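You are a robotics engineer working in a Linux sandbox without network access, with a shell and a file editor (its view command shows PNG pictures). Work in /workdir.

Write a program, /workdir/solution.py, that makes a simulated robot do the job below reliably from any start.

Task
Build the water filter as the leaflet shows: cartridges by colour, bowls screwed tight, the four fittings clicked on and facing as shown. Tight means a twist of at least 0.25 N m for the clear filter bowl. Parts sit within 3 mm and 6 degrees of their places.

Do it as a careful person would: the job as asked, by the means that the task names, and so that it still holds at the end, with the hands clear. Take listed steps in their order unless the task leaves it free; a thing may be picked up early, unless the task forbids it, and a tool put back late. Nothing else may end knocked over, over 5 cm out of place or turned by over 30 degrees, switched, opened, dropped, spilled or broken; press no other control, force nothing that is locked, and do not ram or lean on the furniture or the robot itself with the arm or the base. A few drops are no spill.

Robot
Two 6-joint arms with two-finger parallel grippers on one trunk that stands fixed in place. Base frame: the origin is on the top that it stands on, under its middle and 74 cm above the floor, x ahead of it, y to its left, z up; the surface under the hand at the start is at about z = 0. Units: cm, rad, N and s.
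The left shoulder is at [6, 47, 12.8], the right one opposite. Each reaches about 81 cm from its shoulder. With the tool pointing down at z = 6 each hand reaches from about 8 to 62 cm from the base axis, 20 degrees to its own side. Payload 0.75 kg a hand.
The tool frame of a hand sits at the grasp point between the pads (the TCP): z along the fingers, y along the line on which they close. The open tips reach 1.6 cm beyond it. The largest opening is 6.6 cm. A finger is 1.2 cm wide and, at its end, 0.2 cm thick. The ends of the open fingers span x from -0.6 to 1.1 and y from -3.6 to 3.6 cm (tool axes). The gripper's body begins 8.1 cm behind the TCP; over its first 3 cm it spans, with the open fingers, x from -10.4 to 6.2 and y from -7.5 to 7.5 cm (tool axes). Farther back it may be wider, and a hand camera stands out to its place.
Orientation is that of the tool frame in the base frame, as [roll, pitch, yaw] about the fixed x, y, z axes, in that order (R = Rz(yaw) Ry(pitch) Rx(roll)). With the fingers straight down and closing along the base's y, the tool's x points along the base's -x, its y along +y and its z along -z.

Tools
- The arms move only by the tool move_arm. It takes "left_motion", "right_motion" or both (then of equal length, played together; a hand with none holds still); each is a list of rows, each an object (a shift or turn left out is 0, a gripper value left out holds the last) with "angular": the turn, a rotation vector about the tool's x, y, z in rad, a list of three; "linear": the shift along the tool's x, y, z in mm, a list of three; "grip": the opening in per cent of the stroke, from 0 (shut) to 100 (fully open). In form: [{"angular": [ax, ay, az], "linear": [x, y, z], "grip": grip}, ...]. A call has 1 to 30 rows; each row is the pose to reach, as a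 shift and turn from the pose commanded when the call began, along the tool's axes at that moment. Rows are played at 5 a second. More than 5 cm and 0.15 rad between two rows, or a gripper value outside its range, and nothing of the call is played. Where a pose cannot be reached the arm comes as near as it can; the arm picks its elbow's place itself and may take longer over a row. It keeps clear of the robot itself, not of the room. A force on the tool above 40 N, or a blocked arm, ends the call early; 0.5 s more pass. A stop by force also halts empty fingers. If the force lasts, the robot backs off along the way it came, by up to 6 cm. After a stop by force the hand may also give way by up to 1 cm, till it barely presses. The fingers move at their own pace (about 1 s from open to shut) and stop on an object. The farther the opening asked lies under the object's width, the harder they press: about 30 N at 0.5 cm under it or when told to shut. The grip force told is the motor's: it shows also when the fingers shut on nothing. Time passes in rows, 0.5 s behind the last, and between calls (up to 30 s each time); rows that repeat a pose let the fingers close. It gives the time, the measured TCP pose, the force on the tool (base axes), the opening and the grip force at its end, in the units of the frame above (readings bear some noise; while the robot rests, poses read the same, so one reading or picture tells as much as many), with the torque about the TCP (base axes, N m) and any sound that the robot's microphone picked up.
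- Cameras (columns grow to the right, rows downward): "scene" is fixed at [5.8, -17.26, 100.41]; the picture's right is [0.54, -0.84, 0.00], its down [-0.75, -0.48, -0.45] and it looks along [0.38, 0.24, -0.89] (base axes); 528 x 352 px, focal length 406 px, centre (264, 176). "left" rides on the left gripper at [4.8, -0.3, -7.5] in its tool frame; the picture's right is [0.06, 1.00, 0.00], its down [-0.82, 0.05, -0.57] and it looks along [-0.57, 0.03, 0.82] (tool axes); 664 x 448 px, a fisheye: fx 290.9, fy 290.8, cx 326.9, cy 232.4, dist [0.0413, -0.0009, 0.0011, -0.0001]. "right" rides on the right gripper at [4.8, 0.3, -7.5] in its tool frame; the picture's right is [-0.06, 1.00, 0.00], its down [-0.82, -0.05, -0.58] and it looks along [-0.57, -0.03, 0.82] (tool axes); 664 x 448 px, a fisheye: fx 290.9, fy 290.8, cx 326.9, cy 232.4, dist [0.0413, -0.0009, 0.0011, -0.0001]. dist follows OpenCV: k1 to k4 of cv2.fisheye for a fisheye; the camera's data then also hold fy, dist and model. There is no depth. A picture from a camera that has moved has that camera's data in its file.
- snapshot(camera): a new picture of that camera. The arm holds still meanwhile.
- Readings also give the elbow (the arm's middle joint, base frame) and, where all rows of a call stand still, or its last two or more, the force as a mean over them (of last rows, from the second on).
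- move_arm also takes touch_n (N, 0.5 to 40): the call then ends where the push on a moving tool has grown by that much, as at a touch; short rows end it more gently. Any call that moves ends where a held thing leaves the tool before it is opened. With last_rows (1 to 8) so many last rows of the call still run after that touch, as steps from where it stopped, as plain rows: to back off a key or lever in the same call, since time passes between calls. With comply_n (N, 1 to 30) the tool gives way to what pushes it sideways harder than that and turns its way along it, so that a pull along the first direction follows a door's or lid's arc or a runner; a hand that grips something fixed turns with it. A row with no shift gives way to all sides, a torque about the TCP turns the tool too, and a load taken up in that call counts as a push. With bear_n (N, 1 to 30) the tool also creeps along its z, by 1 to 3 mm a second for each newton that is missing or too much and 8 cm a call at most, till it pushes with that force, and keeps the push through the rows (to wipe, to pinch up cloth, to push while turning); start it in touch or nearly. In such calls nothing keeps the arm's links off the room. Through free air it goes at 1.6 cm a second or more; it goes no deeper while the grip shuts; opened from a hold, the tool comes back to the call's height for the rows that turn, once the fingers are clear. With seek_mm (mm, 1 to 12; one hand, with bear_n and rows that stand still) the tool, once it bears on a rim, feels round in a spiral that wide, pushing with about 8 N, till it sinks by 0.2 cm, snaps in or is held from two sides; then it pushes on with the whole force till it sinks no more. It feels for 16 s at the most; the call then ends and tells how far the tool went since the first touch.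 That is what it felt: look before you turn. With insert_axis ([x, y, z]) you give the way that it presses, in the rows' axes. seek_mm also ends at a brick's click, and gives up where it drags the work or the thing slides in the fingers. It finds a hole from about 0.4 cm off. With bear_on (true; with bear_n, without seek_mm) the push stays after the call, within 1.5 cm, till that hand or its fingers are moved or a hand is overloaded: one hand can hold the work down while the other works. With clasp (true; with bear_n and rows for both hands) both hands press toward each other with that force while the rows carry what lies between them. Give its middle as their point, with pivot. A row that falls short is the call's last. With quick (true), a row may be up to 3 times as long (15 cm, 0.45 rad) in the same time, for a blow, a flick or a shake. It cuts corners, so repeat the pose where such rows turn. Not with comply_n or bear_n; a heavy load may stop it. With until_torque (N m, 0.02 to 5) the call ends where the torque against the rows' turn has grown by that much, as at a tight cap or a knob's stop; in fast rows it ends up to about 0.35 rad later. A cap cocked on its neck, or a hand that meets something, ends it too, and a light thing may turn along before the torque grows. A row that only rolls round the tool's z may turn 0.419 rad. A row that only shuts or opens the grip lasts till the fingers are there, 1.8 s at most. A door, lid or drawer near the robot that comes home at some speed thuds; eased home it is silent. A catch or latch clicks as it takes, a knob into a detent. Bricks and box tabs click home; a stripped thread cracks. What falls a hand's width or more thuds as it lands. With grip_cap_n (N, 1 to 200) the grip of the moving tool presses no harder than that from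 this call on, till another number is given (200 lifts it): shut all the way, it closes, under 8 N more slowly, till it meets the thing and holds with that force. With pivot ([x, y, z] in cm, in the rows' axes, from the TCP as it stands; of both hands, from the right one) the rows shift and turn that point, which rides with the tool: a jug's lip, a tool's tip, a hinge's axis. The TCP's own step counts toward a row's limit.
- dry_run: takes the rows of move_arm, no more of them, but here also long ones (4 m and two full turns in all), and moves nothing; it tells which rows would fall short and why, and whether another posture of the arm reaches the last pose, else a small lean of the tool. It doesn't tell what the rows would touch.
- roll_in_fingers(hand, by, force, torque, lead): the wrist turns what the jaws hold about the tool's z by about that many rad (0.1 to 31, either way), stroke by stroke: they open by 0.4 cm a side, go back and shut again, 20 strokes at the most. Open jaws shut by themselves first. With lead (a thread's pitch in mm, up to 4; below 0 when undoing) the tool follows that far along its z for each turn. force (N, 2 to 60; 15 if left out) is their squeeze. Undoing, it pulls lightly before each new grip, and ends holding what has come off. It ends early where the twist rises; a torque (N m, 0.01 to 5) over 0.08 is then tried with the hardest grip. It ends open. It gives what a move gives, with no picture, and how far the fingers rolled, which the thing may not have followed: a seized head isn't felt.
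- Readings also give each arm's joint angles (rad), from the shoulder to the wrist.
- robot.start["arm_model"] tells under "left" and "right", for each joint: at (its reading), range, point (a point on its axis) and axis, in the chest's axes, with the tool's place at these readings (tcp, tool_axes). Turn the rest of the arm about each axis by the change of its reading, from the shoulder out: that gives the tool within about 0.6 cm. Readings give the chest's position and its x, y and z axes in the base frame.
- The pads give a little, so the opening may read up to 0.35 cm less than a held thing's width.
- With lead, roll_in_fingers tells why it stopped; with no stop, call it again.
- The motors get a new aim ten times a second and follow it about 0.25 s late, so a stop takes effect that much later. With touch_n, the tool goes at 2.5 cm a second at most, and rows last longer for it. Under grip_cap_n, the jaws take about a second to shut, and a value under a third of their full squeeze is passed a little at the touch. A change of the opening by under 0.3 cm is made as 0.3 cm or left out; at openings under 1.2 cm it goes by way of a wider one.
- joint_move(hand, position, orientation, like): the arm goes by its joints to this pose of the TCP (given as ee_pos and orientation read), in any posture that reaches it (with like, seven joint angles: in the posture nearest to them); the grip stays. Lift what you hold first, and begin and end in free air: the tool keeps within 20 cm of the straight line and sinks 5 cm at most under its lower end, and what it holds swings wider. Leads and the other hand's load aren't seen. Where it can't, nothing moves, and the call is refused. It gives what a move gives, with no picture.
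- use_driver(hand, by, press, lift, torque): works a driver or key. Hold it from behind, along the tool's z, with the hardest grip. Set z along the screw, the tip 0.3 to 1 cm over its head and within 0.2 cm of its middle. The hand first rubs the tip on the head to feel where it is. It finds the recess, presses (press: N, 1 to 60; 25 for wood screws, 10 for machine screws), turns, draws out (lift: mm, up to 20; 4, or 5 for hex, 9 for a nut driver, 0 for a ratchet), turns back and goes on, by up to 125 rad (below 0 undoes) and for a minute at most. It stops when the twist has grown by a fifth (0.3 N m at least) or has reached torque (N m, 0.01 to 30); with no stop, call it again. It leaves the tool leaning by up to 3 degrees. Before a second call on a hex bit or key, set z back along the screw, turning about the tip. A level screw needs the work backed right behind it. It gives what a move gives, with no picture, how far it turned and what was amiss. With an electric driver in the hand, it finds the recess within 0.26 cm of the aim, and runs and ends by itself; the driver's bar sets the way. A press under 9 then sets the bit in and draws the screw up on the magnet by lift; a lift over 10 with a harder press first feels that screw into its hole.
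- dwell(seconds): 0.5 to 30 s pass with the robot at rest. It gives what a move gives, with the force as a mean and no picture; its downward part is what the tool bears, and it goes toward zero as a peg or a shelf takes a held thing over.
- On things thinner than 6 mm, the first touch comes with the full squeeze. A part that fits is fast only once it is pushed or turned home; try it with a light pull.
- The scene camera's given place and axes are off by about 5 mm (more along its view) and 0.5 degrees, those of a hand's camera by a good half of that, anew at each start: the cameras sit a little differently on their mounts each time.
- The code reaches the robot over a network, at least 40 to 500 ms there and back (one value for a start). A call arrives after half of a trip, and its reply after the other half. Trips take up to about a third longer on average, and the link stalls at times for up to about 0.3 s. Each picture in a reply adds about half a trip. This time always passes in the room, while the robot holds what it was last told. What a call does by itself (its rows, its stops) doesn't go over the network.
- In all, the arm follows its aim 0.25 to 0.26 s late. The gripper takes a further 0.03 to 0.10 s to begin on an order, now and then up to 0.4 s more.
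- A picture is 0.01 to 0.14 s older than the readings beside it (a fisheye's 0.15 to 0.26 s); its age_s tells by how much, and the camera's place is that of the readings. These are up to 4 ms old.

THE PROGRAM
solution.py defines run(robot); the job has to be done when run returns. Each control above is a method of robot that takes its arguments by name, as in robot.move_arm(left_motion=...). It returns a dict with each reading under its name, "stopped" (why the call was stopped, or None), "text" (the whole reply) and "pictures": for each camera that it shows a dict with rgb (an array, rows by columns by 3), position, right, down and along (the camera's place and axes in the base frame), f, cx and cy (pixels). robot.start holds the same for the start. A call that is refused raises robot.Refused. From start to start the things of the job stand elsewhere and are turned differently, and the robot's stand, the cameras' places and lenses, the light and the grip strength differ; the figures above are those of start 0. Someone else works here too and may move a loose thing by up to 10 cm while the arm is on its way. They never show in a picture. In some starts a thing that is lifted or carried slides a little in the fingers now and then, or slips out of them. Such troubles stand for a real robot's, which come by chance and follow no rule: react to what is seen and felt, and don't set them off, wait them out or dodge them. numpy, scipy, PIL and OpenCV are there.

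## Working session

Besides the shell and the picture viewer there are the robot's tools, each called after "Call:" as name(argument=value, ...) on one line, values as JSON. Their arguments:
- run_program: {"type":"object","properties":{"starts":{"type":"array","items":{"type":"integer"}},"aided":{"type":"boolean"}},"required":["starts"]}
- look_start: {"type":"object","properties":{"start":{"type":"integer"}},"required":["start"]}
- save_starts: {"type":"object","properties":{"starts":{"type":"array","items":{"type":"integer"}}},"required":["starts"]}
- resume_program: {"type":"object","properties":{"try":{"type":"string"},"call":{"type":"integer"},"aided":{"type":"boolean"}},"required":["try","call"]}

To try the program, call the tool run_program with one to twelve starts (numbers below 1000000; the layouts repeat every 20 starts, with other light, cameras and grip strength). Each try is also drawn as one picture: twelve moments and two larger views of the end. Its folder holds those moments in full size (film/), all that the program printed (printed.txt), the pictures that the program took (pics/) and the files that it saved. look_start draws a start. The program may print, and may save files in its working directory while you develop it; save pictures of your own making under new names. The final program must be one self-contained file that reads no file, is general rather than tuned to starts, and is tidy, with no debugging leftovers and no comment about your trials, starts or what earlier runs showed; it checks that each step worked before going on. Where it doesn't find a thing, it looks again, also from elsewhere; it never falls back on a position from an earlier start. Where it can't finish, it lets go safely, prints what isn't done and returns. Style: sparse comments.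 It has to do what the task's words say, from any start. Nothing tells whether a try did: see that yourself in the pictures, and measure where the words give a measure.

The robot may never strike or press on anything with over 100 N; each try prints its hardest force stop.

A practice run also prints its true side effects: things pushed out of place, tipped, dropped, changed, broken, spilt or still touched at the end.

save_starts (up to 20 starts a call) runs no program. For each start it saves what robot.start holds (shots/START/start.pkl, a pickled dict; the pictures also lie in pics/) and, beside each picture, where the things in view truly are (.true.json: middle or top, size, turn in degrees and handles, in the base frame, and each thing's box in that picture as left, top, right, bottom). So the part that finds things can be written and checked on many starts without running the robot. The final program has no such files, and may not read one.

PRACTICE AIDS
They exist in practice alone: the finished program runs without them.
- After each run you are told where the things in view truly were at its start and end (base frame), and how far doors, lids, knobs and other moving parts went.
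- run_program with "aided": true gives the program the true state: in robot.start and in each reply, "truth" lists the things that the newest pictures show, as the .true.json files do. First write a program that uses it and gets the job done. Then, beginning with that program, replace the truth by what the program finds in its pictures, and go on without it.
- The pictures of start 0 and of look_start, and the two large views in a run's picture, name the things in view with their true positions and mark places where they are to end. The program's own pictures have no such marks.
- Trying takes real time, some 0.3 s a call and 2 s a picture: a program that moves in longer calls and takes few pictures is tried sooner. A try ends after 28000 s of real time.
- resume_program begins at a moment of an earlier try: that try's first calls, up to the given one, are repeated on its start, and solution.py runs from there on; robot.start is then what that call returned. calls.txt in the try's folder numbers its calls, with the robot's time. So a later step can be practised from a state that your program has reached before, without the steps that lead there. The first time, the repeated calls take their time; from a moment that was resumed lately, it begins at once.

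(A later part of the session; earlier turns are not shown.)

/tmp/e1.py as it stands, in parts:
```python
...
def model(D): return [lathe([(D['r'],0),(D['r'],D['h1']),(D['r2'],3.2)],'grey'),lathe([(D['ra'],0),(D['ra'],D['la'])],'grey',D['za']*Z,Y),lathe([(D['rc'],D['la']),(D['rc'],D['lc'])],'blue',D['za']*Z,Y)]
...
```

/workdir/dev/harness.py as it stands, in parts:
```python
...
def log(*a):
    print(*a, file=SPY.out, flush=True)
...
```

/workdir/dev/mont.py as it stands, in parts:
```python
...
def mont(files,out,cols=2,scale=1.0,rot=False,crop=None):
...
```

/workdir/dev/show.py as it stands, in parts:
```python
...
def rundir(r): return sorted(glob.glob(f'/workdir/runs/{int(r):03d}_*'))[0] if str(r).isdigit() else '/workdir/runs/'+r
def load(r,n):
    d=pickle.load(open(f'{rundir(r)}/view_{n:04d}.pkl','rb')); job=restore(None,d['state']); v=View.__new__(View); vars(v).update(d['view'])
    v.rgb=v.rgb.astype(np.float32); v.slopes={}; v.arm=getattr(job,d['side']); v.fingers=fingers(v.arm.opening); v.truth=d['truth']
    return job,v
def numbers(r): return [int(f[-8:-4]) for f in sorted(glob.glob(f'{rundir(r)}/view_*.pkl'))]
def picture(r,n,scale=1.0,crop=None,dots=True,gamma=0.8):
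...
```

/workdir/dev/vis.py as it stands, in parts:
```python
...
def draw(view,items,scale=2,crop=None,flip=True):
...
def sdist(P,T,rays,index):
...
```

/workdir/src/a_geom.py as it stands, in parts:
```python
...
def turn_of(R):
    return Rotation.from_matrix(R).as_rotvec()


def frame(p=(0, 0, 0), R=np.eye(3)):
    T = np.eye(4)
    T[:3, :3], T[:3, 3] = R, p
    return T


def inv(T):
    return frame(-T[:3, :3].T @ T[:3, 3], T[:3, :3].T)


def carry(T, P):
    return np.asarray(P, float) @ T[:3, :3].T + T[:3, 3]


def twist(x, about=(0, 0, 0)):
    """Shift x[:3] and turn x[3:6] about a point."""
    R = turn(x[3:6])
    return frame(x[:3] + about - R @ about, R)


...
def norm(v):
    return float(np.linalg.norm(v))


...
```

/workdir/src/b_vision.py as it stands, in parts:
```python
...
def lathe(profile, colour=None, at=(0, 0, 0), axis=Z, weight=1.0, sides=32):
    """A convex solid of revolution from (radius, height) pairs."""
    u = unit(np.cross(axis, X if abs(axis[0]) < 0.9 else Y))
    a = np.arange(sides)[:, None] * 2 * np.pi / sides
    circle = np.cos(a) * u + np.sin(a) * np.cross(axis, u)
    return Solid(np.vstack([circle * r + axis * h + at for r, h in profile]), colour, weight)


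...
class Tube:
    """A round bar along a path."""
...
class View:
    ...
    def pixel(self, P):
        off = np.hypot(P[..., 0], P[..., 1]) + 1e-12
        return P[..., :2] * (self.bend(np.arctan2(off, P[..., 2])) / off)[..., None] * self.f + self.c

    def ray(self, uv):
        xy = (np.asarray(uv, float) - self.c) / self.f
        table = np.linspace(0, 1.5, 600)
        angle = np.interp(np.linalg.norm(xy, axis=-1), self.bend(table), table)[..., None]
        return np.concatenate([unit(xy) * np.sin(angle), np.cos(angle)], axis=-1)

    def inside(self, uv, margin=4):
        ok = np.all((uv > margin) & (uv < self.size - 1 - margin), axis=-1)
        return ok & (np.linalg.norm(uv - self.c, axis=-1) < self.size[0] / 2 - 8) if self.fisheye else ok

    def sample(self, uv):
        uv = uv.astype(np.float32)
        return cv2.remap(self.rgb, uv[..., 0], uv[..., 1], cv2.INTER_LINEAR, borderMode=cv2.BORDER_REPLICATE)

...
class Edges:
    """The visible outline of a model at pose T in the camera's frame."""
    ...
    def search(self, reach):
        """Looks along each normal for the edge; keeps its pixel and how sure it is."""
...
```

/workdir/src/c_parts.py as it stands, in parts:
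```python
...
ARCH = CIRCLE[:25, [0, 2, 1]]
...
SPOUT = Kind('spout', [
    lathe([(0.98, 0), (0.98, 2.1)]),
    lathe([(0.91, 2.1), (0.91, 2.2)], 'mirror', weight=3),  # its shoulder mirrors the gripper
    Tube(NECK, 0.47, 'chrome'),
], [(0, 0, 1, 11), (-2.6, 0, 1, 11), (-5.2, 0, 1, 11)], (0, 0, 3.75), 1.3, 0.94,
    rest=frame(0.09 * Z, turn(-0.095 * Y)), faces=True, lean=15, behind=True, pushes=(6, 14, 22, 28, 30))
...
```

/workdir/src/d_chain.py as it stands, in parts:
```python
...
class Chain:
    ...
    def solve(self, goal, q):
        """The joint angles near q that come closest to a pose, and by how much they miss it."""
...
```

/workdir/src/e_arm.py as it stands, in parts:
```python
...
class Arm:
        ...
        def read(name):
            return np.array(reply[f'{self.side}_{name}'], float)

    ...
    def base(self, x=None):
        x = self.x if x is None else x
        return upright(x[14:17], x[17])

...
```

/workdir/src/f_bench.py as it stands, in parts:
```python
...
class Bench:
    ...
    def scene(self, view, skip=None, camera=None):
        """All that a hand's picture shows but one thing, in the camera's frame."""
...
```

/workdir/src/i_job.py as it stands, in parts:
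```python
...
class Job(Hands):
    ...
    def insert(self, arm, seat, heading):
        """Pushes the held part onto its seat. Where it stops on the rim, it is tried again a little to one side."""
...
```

```bash
cd /workdir; grep -E "^  # (720|722|724|726) " runs/027_start1/log.txt | cut -c1-330; grep -E "^  # (754|756|758) " runs/027_start2/log.txt | cut -c1-330; echo; grep -ho "heard: [a-z ,]*" runs/027_start*/log.txt | sort | uniq -c; for s in 1 2 3 5 6 10 12; do echo "== $s"; grep "heard: snap" runs/027_start$s/log.txt | cut -c1-110; done; cat runs/027_start1/printed.txt | tail -12; python3 dev/show.py 027_start1 721 723 727 730 -s 1.2 -c 4 --crop 180 130 480 448 -p
```

```text
  # 720 [16.0s 1359] move_arm 13  [30.04, -14.44, 7.72] F [-1.9, -3.5, -1.7] T [0.29, -0.21, 0.01] o 0.9 27.1  
  # 722 [16.5s 1363] move_arm 13  [29.97, -14.45, 7.57] F [0.8, 1.3, -0.5] T [0.17, 0.0, 0.01] o 0.9 27.3  
  # 724 [16.0s 1366] move_arm 13  [29.99, -14.44, 7.57] F [0.2, -1.2, 0.3] T [0.09, 0.0, -0.02] o 0.9 27.0  
  # 726 [15.7s 1370] move_arm 13  [29.99, -14.44, 7.57] F [-1.6, -0.9, -1.3] T [0.19, -0.09, 0.02] o 0.9 27.2  
  # 754 [16.6s 1422] move_arm 13  [35.36, -12.58, 7.95] F [1.1, 1.2, 1.4] T [-0.12, 0.07, 0.01] o 0.86 33.3  
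  # 756 [16.4s 1426] move_arm 13  [35.26, -12.61, 7.62] F [-0.9, -0.2, -2.2] T [0.24, -0.19, 0.06] o 0.86 32.9  
  # 758 [18.3s 1430] move_arm 13  [35.31, -12.62, 7.67] F [1.1, 1.0, -1.1] T [-0.11, 0.1, -0.01] o 0.86 32.8  

     31 heard: snap
      8 heard: snap 
      2 heard: thud 
== 1
  # 613 [16.3s 1166] move_arm 13  [31.07, 1.94, 7.69] F [-0.7, 0.4, -2.0] T [0.11, -0.1, 0.01] o 3.26 27.1  he
  # 650 [12.9s 1222] move_arm 13  [31.62, 9.34, 8.28] F [-2.9, 2.9, -3.5] T [-0.05, 0.04, 0.04] o 0.0 18.5  he
  # 687 [11.2s 1284] move_arm 13  [31.13, -7.25, 8.16] F [1.8, 3.1, 1.8] T [-0.3, 0.1, 0.02] o 0.0 21.6  heard
== 2
  # 646 [13.1s 1242] move_arm 13  [35.61, 3.02, 10.97] F [-4.1, 7.6, -4.6] T [-0.28, -0.09, -0.04] o 0.0 24.6 
  # 680 [12.0s 1297] move_arm 13  [35.64, 10.58, 8.46] F [-3.0, 3.6, -2.4] T [0.03, -0.01, 0.01] o 0.0 25.3  h
  # 725 [12.2s 1368] move_arm 13  [35.96, -5.29, 8.4] F [3.6, 6.4, 0.6] T [-0.23, 0.09, -0.05] o 0.0 26.4  hea
  # 799 [16.8s 1492] move_arm 13  [35.12, -12.6, 7.49] F [-0.3, 1.0, -5.3] T [0.14, -0.18, 0.0] o 0.86 32.7  h
== 3
  # 654 [10.1s 1297] move_arm 13  [30.22, 0.31, 10.79] F [-6.1, -11.6, -4.8] T [0.27, -0.04, 0.01] o 0.0 25.9 
  # 692 [11.1s 1367] move_arm 13  [30.81, 8.68, 8.64] F [-4.7, 7.0, -3.1] T [-0.17, -0.17, 0.0] o 0.0 23.1  he
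  # 730 [11.2s 1435] move_arm 13  [30.41, -8.41, 8.22] F [-1.7, -3.6, -2.6] T [0.03, 0.0, 0.03] o 0.0 25.5  he
  # 764 [15.5s 1499] move_arm 13  [29.64, -15.45, 7.39] F [0.6, 1.2, -7.0] T [0.22, -0.03, -0.04] o 0.87 32.7 
== 5
  # 603 [12.4s 1137] move_arm 13  [31.26, 0.56, 10.77] F [2.0, 4.5, -0.1] T [-0.16, 0.16, -0.02] o 0.0 24.1  h
  # 639 [15.9s 1199] move_arm 13  [31.38, 8.07, 8.56] F [-0.9, 1.4, -1.1] T [0.12, 0.19, -0.01] o 0.0 23.2  he
  # 676 [11.7s 1261] move_arm 13  [31.59, -8.15, 8.38] F [-2.1, -2.2, -2.5] T [-0.05, 0.1, -0.02] o 0.0 23.6  
  # 708 [18.1s 1318] move_arm 13  [30.96, -15.18, 7.51] F [0.4, -0.3, -9.8] T [0.25, -0.27, 0.12] o 0.86 31.1 
== 6
  # 655 [11.0s 1314] move_arm 13  [35.95, 4.15, 11.05] F [-6.3, 8.8, -4.3] T [-0.22, -0.13, -0.02] o 0.0 15.3 
  # 690 [9.8s 1372] move_arm 13  [36.14, 11.58, 8.6] F [-5.6, 6.6, -3.8] T [-0.04, 0.07, 0.03] o 0.0 20.3  hea
  # 715 [13.2s 1420] move_arm 13  [35.81, -5.63, 5.75] F [2.0, 3.0, -3.3] T [-0.01, -0.2, 0.02] o 1.89 26.2  h
  # 756 [15.1s 1507] move_arm 13  [34.86, -12.84, 7.68] F [9.6, 11.2, 2.8] T [-0.2, 0.23, 0.02] o 0.88 26.3  h
== 10
  # 790 [12.4s 1491] move_arm 13  [35.11, 6.25, 10.74] F [-2.4, 3.7, -2.6] T [-0.24, -0.08, -0.05] o 0.0 24.1 
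  # 825 [11.5s 1547] move_arm 13  [35.02, 13.55, 8.55] F [-2.8, 2.4, -3.3] T [0.07, -0.04, -0.02] o 0.0 26.3  
  # 865 [16.2s 1620] move_arm 13  [35.63, -2.8, 8.38] F [0.0, -0.1, -0.1] T [0.07, 0.09, 0.01] o 0.0 26.0  hea
  # 941 [17.0s 1748] move_arm 13  [34.91, -10.03, 7.44] F [-0.1, -0.6, -6.9] T [0.27, -0.21, 0.03] o 0.88 32.7
== 12
  # 771 [9.4s 1398] move_arm 13  [32.39, -0.09, 10.94] F [-4.9, -10.5, -4.2] T [0.22, -0.16, 0.01] o 0.0 21.3 
  # 842 [11.4s 1503] move_arm 13  [31.83, 6.18, 8.41] F [5.2, -5.7, 1.3] T [0.29, 0.15, 0.01] o 0.0 24.1  hear
  # 871 [14.5s 1550] move_arm 13  [32.71, -8.67, 5.86] F [-1.5, -3.3, -8.7] T [0.15, -0.29, 0.05] o 1.9 31.1  
  # 901 [14.0s 1620] move_arm 13  [32.69, -16.04, 7.78] F [2.0, 1.8, 0.9] T [-0.21, -0.01, -0.03] o 0.86 31.1 
Trying again: the spout is not where it was.
Trying again: the spout did not go home.
Trying again: the spout did not go home.
Trying again: the spout did not go home.
SKIP 816 spout its pin the spout could not be fitted
Not done: the spout on its pin.
calls 821 pics 234 real 3719
```

View /workdir/v/a.png

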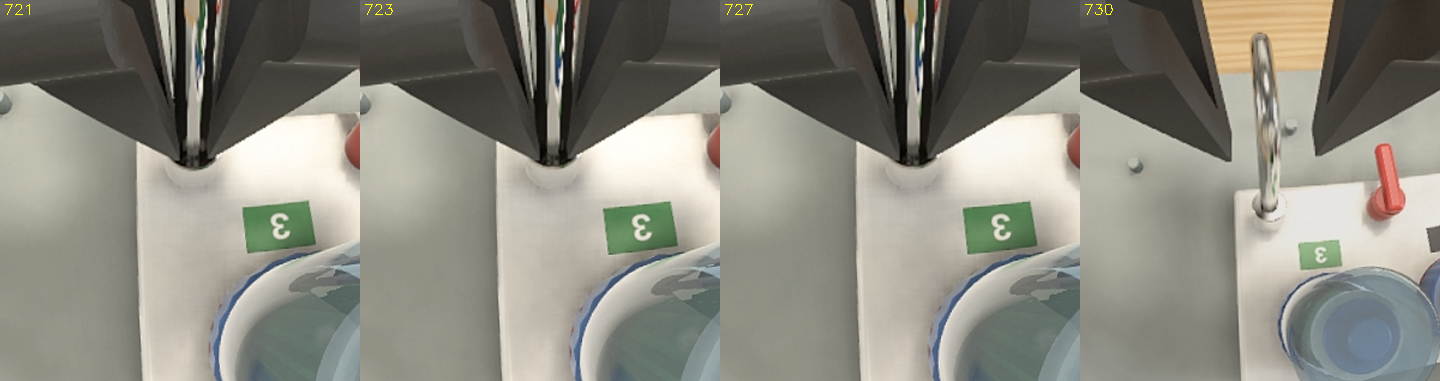

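```bash
cd /workdir; python3 - <<'EOF'
import re
for s in (1,2,3,4,5,6,9,10,11,12):
    L=open(f'runs/027_start{s}/log.txt').read().split('\n'); kind=None; out={}
    for i,l in enumerate(L):
        if l.startswith('====='): kind=l.split('[')[0][6:].strip()
        m=re.match(r'\d+ press \(\[.*\] (\d+)\)',l)
        if m and kind in('gauge','inlet elbow','lever','spout'):
            p=L[i-1]; z=re.search(r', ([\d.]+)\] F',p)[1]; o=re.search(r' o ([\d.]+)',p)[1]
            out.setdefault(kind,[]).append(m[1]+('t' if float(o)<.1 else '')+('*' if 'snap' in p else '')+(f'({z})' if kind=='spout' else ''))
    print(s,' | '.join(k[:5]+' '+' '.join(v) for k,v in out.items()))
EOF
ls runs/027_start1 | grep -v "view_\|fits_\|ck_"; head -5 runs/027_start1/calls.txt; grep TRUTH runs/027_start2/log.txt | tail -1 | cut -c1-1500
```

```text
1 gauge 6* | inlet 6 14 14t* | lever 6 14 14t* | spout 6(7.75) 14(7.72) 22(7.57) 28(7.57) 30(7.57) 6(7.49) 14(7.51) 22(7.49) 28(7.5) 30(7.49) 6(7.56) 14(7.57) 22(7.55) 28(7.55) 30(7.55)
2 gauge 6 14 14t* | inlet 6 14 14t* | lever 6 14 14t* | spout 6(7.95) 14(7.95) 22(7.62) 28(7.67) 30(7.61) 6(7.66) 14(7.66) 22(7.71) 28*(7.49)
3 gauge 6 14 14t* | inlet 6 14 14t* | lever 6 14 14t* | spout 6(7.72) 14(7.8) 22*(7.39)
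4 gauge 6 14 14t 22t 30t* | inlet 6 14 14t* | lever 6 14 14t* | spout 6(7.85) 14(7.84) 22(7.72) 28*(7.52)
5 gauge 6 14 14t* | inlet 6 14 14t* | lever 6 14 14t* | spout 6(7.91) 14(7.92) 22*(7.51)
6 gauge 6 14 14t* | inlet 6 14 14t* | lever 6* | spout 6(7.87) 14*(7.68)
9 gauge 6 14 14t* | inlet 6 14 14t* | lever 6 14 14t* | spout 6(8.0) 14(8.0) 22*(7.74)
10 gauge 6 14 14t* | inlet 6 14 14t* | lever 6 14 14t 22t 30t* | spout 6(7.9) 14(7.89) 22(7.66) 28(7.58) 30(7.57) 6(7.57) 14(7.57) 22(7.56) 28(7.59) 30*(7.44)
11 spout 6(7.66) 14(7.63) 22*(7.49)
12 gauge 6 14 14t* | inlet 6 14 6 14 14t* | lever 6* | spout 6*(7.78)
calls.txt
film
film.png
log.txt
pics
printed.txt
solution.py
1 0.9 s joint_move
2 5.3 s move_arm
3 6.2 s joint_move
4 10.9 s move_arm
5 11.1 s snapshot
TRUTH [('water filter base', [39.7, -0.6, 3.3], -89.0, 0), ('red seal ring', [41.9, 8.1, 3.8], -88.0, 0), ('yellow filter cartridge', [41.8, 8.0, 7.5], -99.0, 0), ('blue end plug', [41.9, 8.0, 11.6], -99.0, 0), ('red seal ring', [42.0, -0.6, 3.8], -99.0, 0), ('black filter cartridge', [42.0, -0.5, 7.5], -124.0, 0), ('blue end plug', [42.0, -0.6, 11.6], -129.0, 0), ('red seal ring', [42.2, -9.2, 3.8], -146.0, 0), ('green filter cartridge', [42.3, -9.2, 7.5], -133.0, 0), ('blue end plug', [42.3, -9.1, 11.6], -139.0, 0), ('clear filter bowl', [41.9, 8.0, 8.8], 102.0, 0), ('clear filter bowl', [42.1, -0.6, 8.8], 106.0, 0), ('clear filter bowl', [42.2, -9.2, 8.8], 101.0, 0), ('grey inlet elbow', [35.0, 11.7, 5.2], -88.0, 0), ('filter gauge', [35.2, 3.6, 6.3], -89.0, 0), ('red filter lever', [34.2, -5.0, 5.1], -89.0, 0)]
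```

```bash
cd /workdir; python3 - <<'EOF'
import re,numpy as np
for s in range(1,13):
    L=open(f'runs/027_start{s}/log.txt').read().split('\n'); out=[]; last=None; n=0; kind=''; air=True
    for l in L:
        if l.startswith('  # '): n=int(l.split()[1])
        if l.startswith('====='): kind=l.split('[')[0][6:].strip()[:7]
        if 'grip_cap_n' in l: last=None; air=True
        if re.match(r'\d+ (press|stroke)',l): air=False
        m=re.match(r'\s+held \[(.*?)\] hold \[(.*?)\] tilt (\S+)',l)
        if m:
            h=np.array(m[2].split(),float)
            if last is not None and air and np.linalg.norm(h-last)>0.2: out.append(f'{kind}@{n}:{np.round(h-last,1)} t{m[3]}')
            last=h
    print(s,'; '.join(out))
EOF
python3 - <<'EOF'
import re,numpy as np,glob
free=[];stop=[]
for f in glob.glob('/workdir/runs/027_start*/log.txt'):
    for l in open(f):
        if 'until_torque' in l:
            t=float(re.search(r' T \[.*?, .*?, (.*?)\]',l)[1]); (stop if 'torque grew' in l else free).append((t,f[-16:-8],l.split()[1]))
print(len(free),np.percentile([f[0] for f in free],[0,5,50,95,99,100]),sorted(free)[-8:]); print(len(stop),np.percentile([f[0] for f in stop],[0,5,50,95,100]))
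EOF
```

```text
1 
2 
3 
4 bowl@662:[ 1.7 -0.2 -1. ] t15.5; bowl@668:[ 1.2 -0.1 -0.9] t12.2; bowl@703:[ 1.7 -0.4 -1.2] t12.3; bowl@709:[ 1.1  0.2 -0.9] t8.6; bowl@715:[ 0.7  0.  -0.8] t7.6; bowl@721:[ 0.7  0.1 -0.5] t5.5; bowl@727:[ 0.3  0.1 -0.6] t4.4; bowl@763:[ 1.3 -0.  -1.2] t13.3; bowl@769:[ 1.   0.1 -0.8] t10.8; bowl@775:[ 0.4  0.  -0.5] t5.4; bowl@781:[ 0.2 -0.  -0.5] t4.0; bowl@785:[ 0.3 -0.  -0.6] t5.5; bowl@818:[ 1.3  0.  -0.8] t11.9; bowl@824:[ 0.5  0.1 -0.3] t5.2; bowl@830:[ 0.5  0.  -0.4] t4.8; bowl@836:[ 0.6  0.  -0.3] t4.8; bowl@842:[ 0.4  0.  -0.5] t5.1; gauge@898:[ 0.3  0.  -0.2] t5.4; gauge@904:[ 0.2  0.  -0.2] t4.4
5 
6 
7 seal ri@272:[-0.2  0.  -0.3] t9.2
8 green c@158:[-0.1  0.   0.2] t1.8; bowl@502:[ 1.3 -0.4 -1.2] t14.9; bowl@508:[ 0.8  0.  -0.8] t9.4; bowl@514:[ 0.2 -0.  -0.4] t4.4; bowl@520:[ 0.3 -0.  -0.5] t4.6; bowl@526:[ 0.3 -0.3 -0.4] t5.1; bowl@567:[0.2 0.2 0.3] t3.0; bowl@590:[ 0.5 -1.  -1. ] t5.9
9 seal ri@64:[-0.2 -0.  -0.3] t6.5
10 bowl@501:[ 0.1 -0.   0.4] t1.7; bowl@594:[-0.7 -0.4 -0.2] t12.3; gauge@769:[ 0.4  0.  -0.2] t6.5
11 seal ri@153:[-0.2  0.  -0.1] t5.0; seal ri@278:[-0.2  0.  -0.2] t11.8; bowl@741:[-2.2 -0.4 -0.7] t21.7; bowl@747:[-0.3  0.1 -0.1] t7.4; bowl@753:[ 0.2 -0.2  0.2] t1.7
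12 
229 [0.02  0.08  0.16  0.27  0.496 0.86 ] [(0.34, '_start10', '729'), (0.35, '_start10', '723'), (0.37, '_start10', '711'), (0.38, '_start10', '705'), (0.46, '_start10', '699'), (0.51, '7_start2', '595'), (0.68, '7_start4', '624'), (0.86, '7_start8', '460')]
66 [-0.88   -0.7125 -0.495  -0.1425 -0.07  ]
```

```bash
cd /workdir; cat > /tmp/s1.py <<'EOF'
import sys; sys.path.insert(0,'/workdir/dev')
from show import *
ims=[picture(f'027_start{s}',n,1.3,(210,100,460,448)) for s,n in ((3,737),(3,741),(3,767),(1,730),(6,729),(6,759))]
mont(ims,'/workdir/v/a.png',cols=6)
EOF
grep "seated.*spout" runs/027_start{3,4,5,6,9,10,11,12}/log.txt | cut -c1-140; python3 /tmp/s1.py
```

```text
runs/027_start3/log.txt:768 seated (right spout[ 30.22 -15.22   3.61] [ -4.41 -11.6    2.6 ]) -> [0.07 0.04 0.  ]
runs/027_start4/log.txt:1089 seated (right spout[ 33.92 -12.18   3.58] [ -4.41 -11.6    2.6 ]) -> [0.08 0.06 0.  ]
runs/027_start5/log.txt:712 seated (right spout[ 32.08 -15.91   3.65] [ -4.41 -11.6    2.6 ]) -> [0.08 0.05 0.  ]
runs/027_start6/log.txt:760 seated (right spout[ 36.24 -12.25   3.71] [ -4.41 -11.6    2.6 ]) -> [ 0.07  0.03 -0.  ]
runs/027_start9/log.txt:761 seated (right spout[ 27.   -11.18   3.56] [ -4.41 -11.6    2.6 ]) -> [0.1  0.04 0.  ]
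runs/027_start10/log.txt:906 seated (right spout[34.6  -9.09  3.58] [ -4.41 -11.6    2.6 ]) -> [-0.67  0.08  0.  ]
runs/027_start10/log.txt:907 seated (right spout[34.6  -9.07  3.58] [ -4.41 -11.6    2.6 ]) -> [-0.66  0.1   0.01]
runs/027_start10/log.txt:908 seated (right spout[34.61 -9.05  3.58] [ -4.41 -11.6    2.6 ]) -> [-0.65  0.12  0.01]
runs/027_start10/log.txt:945 seated (right spout[35.24 -9.24  3.59] [ -4.41 -11.6    2.6 ]) -> [-0.   -0.08 -0.  ]
runs/027_start11/log.txt:1104 seated (right spout[ 35.07 -14.24   3.65] [ -4.41 -11.6    2.6 ]) -> [ 0.33 -0.09 -0.  ]
runs/027_start12/log.txt:905 seated (right spout[ 32.37 -15.61   3.57] [ -4.41 -11.6    2.6 ]) -> [0.09 0.08 0.  ]Traceback (most recent call last):
  File "/tmp/s1.py", line 3, in <module>
    ims=[picture(f'027_start{s}',n,1.3,(210,100,460,448)) for s,n in ((3,737),(3,741),(3,767),(1,730),(6,729),(6,759))]
         ~~~~~~~^^^^^^^^^^^^^^^^^^^^^^^^^^^^^^^^^^^^^^^^^
  File "/workdir/dev/show.py", line 12, in picture
    d=pickle.load(open(f'{rundir(r)}/view_{n:04d}.pkl','rb')); im=(255*(d['view']['rgb']/255)**gamma).astype(np.uint8)
                  ~~~~^^^^^^^^^^^^^^^^^^^^^^^^^^^^^^^^^^^^^^
FileNotFoundError: [Errno 2] No such file or directory: '/workdir/runs/027_start3/view_0767.pkl'
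```

View /workdir/v/a.png

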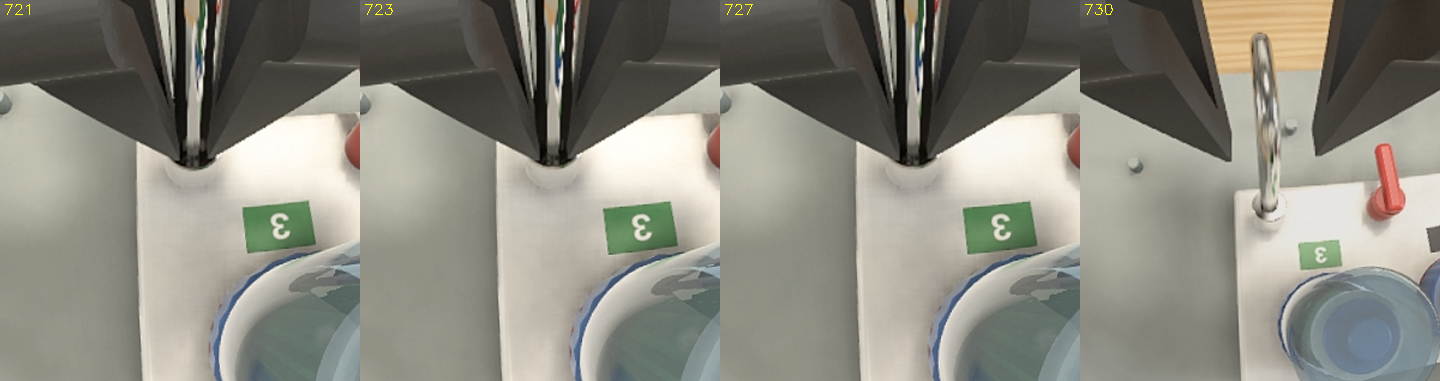

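```bash
cd /workdir; sed -i 's/(3,767)/(3,768)/; s/(6,759)/(6,760)/; s/ims=\[picture(f.027_start{s}.,n,/ims=[picture(f"027_start{s}",min(numbers(f"027_start{s}"),key=lambda m:abs(m-n)),/' /tmp/s1.py; python3 /tmp/s1.py
```

```text
(no output)
```

View /workdir/v/a.png

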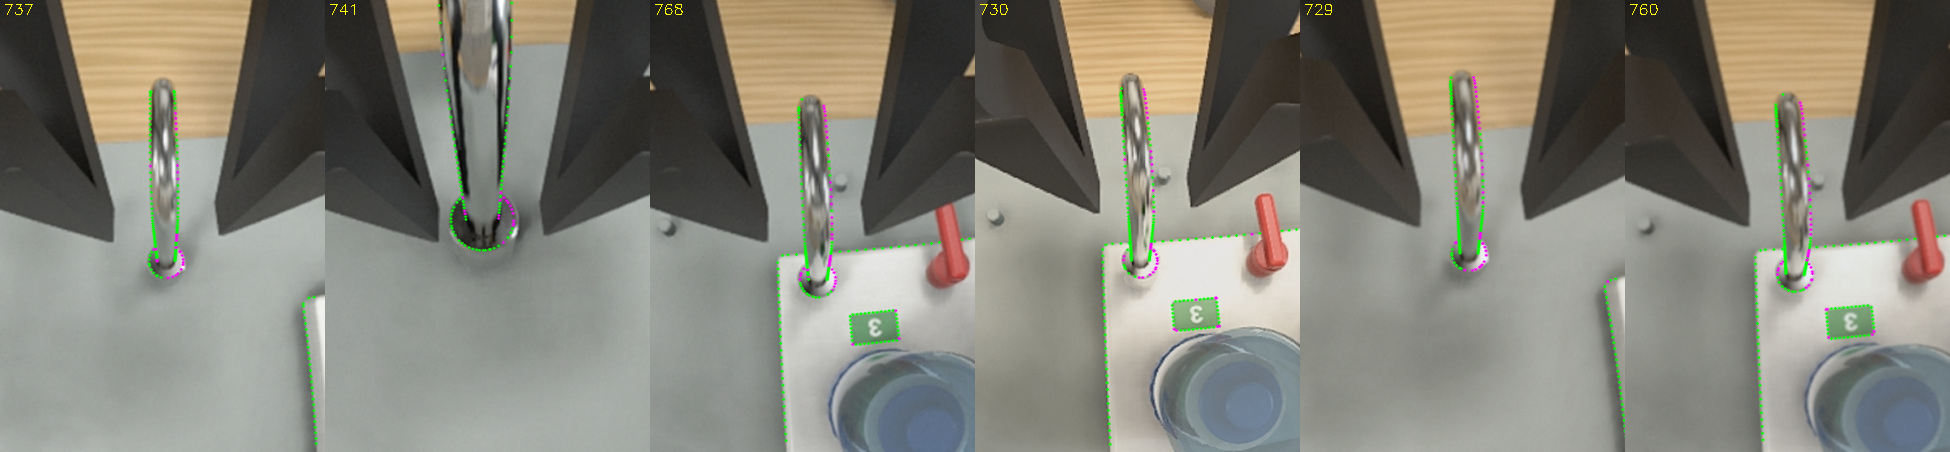

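```bash
cd /workdir; cat > dev/shape.py <<'EOF'
import sys; sys.path.insert(0,'/workdir/dev')
from show import *
def multi(model,D,free,groups,prior,reaches=(6,4,3,3,2,2),quiet=False):
    """groups: [pose, [(view, camera, others)]]; one pose a group"""
    D=dict(D); nf=len(free); poses=[g[0] for g in groups]; P0=list(poses)
    for reach in reaches:
        P=model(D); Pd=[model({**D,k:D[k]+1e-3}) for k in free]; Js=[];rs=[];ws=[];E=[]
        for j,(_,views) in enumerate(groups):
            for v,cam,o in views:
                T=inv(cam)@poses[j]; e=Edges(v,P,T,o)
                if len(e.P)<8: continue
                e.search(reach); E.append((j,v,e)); rays=v.ray(e.found); r=sdist(P,T,rays,e.index); e.r=r
                J=np.zeros((len(r),nf+6*len(groups)))
                for k in range(nf): J[:,k]=(sdist(Pd[k],T,rays,e.index)-r)/1e-3
                for k in range(6): J[:,nf+6*j+k]=(sdist(P,T@twist(1e-4*np.eye(6)[k]),rays,e.index)-r)/1e-4
                Js.append(J);rs.append(r);ws.append(e.sure*e.weight)
        J=np.vstack(Js);r=np.concatenate(rs);w0=np.concatenate(ws); s=np.zeros(J.shape[1])
        lam=np.r_[[10]*nf,np.tile(1/np.array(prior)**2,len(groups))]
        now=np.r_[[0]*nf,np.concatenate([np.r_[(inv(a)@b)[:3,3],turn_of((inv(a)@b)[:3,:3])] for a,b in zip(P0,poses)])]
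        for width in np.geomspace(reach,max(0.8,reach/4),6):
            w=w0/(1+((r+J@s)/width)**2)**2/4; H=J.T@(J*w[:,None])+np.diag(lam); s=-np.linalg.solve(H,J.T@(w*r)+lam*now)
        for k,n in enumerate(free): D[n]+=s[k]
        poses=[T@twist(s[nf+6*j:nf+6*j+6]) for j,T in enumerate(poses)]
    sd=np.sqrt(np.diag(np.linalg.inv(H)))
    print('share',np.mean((np.abs(r)<1.2)&(w0>0.3)).round(2),' '.join(f'{n}={D[n]:.3f}({sd[k]:.3f})' for k,n in enumerate(free)))
    return D,poses,E
EOF
cat > /tmp/s2.py <<'EOF'
exec(open('/workdir/dev/shape.py').read())
def spout(D):
    neck=np.vstack([2.2*Z,D['R']*ARCH[:13]+[-D['R'],0,D['h']-D['R']],D['r2']*ARCH[12:]+[-D['w']+D['r2'],0,D['h']-D['r2']],[-D['w'],0,D['e']]])
    return [lathe([(0.98,0),(0.98,2.1)]),lathe([(0.91,2.1),(0.91,2.2)],'mirror',weight=1),Tube(neck,D['r'],'chrome')]
D=dict(R=2.4,h=10.55,r2=1.25,w=5.2,e=8,r=0.47)
groups=[]
for s in (1,2,3,5,6,9,10,12):
    r=f'027_start{s}'; cp=pickle.load(open(f'/tmp/cp_{s}.pkl','rb'))['views']; N=numbers(r)
    n0=int([l for l in open(rundir(r)+'/log.txt') if ' pick (right spout' in l][0].split()[0])
    job,v=load(r,n0); t=[t for t in job.things if t.kind is SPOUT][0]; B=cp[0]['B']; T=B@inv(job.right.base())@t.pose; views=[]
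    for c in cp:
        if c['side']!='right' or c['n']>=n0-3 or c['share']<0.8: continue
        p=(inv(c['cam'])@T@frame([-2,0,6]))[:3,3]; j,v=load(r,c['n'])
        if norm(p)<26 and v.inside(v.pixel(p),30):
            sc=[(pp,U) for pp,U in j.scene(v,[t for t in j.things if t.kind is SPOUT][0] if any(t.kind is SPOUT for t in j.things) else None,v.arm.base()@inv(B)@c['cam'])]
            views.append((v,c['cam'],sc))
    print(s,len(views),(inv(B)@T)[:3,3]); groups.append([T,views[:14],B])
D,poses,E=multi(spout,D,list(D),[g[:2] for g in groups],[.4,.4,.1,.05,.05,.1])
for T,g in zip(poses,groups): L=inv(g[2])@T; print(L[:3,3],np.degrees(turn_of(L[:3,:3])))
E=sorted(E,key=lambda e:-len(e[2].P))[:60:6]; ims=[]
for j,v,e in E:
    c=v.size-1-e.uv.mean(0); c=np.clip(c,[90,90],v.size-90); ims.append(draw(v,[e],1.8,(c[0]-90,c[1]-90,c[0]+90,c[1]+90)))
mont([cv2.resize(i,(324,324)) for i in ims],'/workdir/v/a.png',cols=5)
EOF
OMP_NUM_THREADS=2 python3 /tmp/s2.py
```

```text
1 11 [ -9.05 -21.58   0.13]
2 4 [ -8.79 -21.5    0.19]
3 3 [ -9.04 -21.57  -0.02]
5 9 [ -9.08 -21.41   0.06]
6 2 [ -8.7  -21.44   0.14]
9 11 [ -9.   -21.45   0.13]
10 1 [ -9.61 -21.83   0.01]
12 3 [-10.   -20.64   0.17]
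share 0.74 R=2.326(0.075) h=10.454(0.032) r2=1.353(0.084) w=5.185(0.031) e=8.000(0.316) r=0.480(0.003)
[ -9.01 -21.57   0.11] [ 0.59 -5.98 -2.13]
[ -8.91 -21.39   0.2 ] [ 1.75 -5.29 -3.7 ]
[ -9.02 -21.57   0.03] [ 0.92 -5.34 -3.05]
[ -9.07 -21.43   0.07] [ 0.73 -5.36 -2.93]
[ -8.69 -21.47   0.15] [ 0.98 -6.05 -2.76]
[ -8.94 -21.3    0.15] [ 2.88 -6.29 -2.95]
[ -9.35 -21.86   0.03] [ 1.72 -2.88 -7.01]
[ -9.76 -21.12   0.13] [ 2.79 -6.4  -7.28]
```

View /workdir/v/a.png

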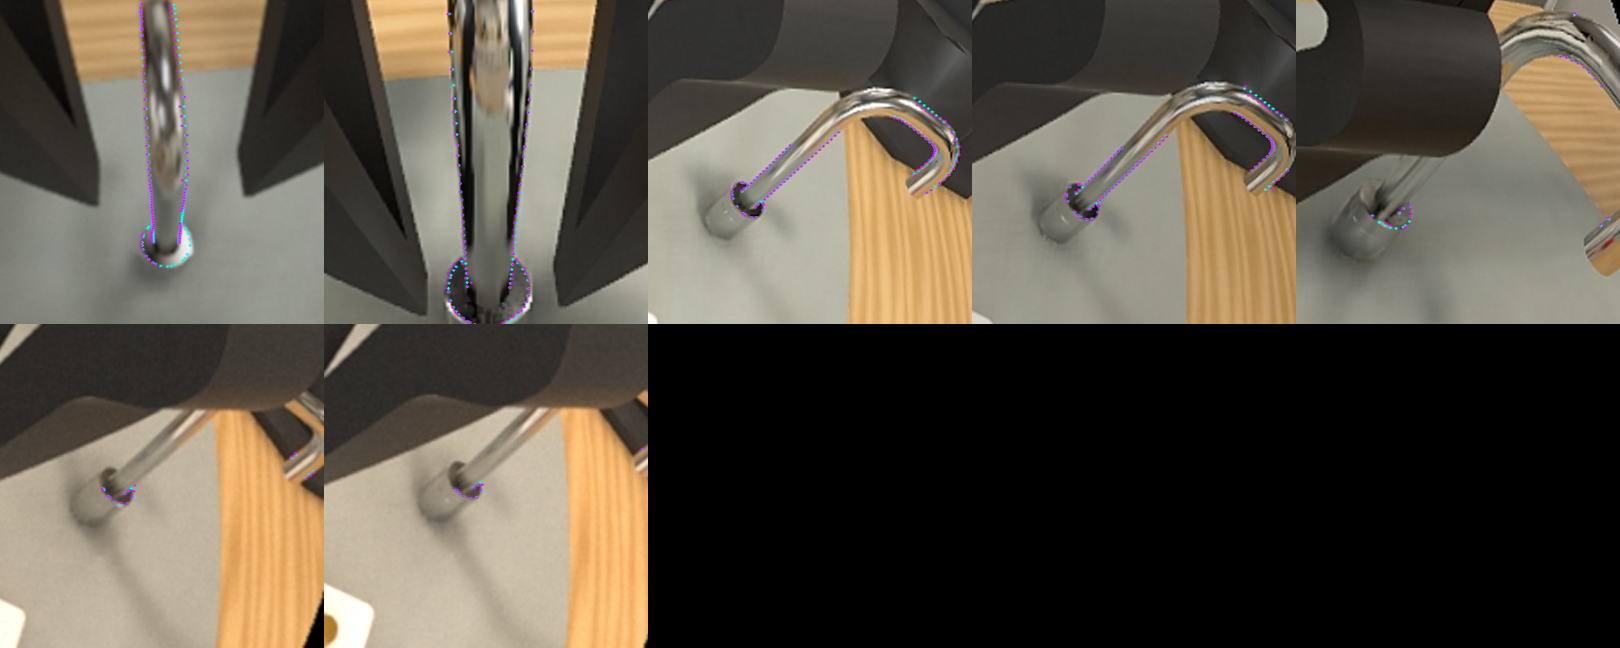

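```bash
cd /workdir; cat > /tmp/s3.py <<'EOF'
import sys; sys.path.insert(0,'/workdir/dev')
from show import *
cp=pickle.load(open('/tmp/cp_1.pkl','rb'))['views']; r='027_start1'; ims=[]
def rect(c,x0,x1,y0,y1,z,k=26):
    j,v=load(r,c['n']); xs=np.arange(x1,x0,-1/k); ys=np.arange(y1,y0,-1/k); G=np.stack(np.meshgrid(xs,ys,indexing='ij')+(np.full((len(xs),len(ys)),z),),-1) if 0 else np.dstack([*np.meshgrid(xs,ys,indexing='ij'),np.full((len(xs),len(ys)),z)])
    uv=v.pixel(carry(inv(c['cam'])@c['B'],G)); im=np.ascontiguousarray(v.sample(uv).astype(np.uint8))
    for x in range(int(x0)+1,int(x1)+1):
        for y in range(int(y0)+1,int(y1)+1): cv2.circle(im,(int((y1-y)*k),int((x1-x)*k)),1,(255,255,0) if x%5 and y%5 else (255,0,0),-1)
    return im
c=[c for c in cp if c['n']==22][0]; print(c['cam'][:3,3]); a=rect(c,-20,10,12,41,0.7,20)
c=[c for c in cp if c['side']=='left' and 100<c['n']<110][0]; b=rect(c,-20,10,12,41,0.7,20)
c=[c for c in cp if c['n']==40 or c['side']=='right' and 39<=c['n']<=42][0]; d=rect(c,-20,10,-41,-12,0.0,20)
mont([a,b,d],'/workdir/v/a.png',cols=3)
EOF
python3 /tmp/s3.py
```

```text
[19.91 22.07 26.31]
```

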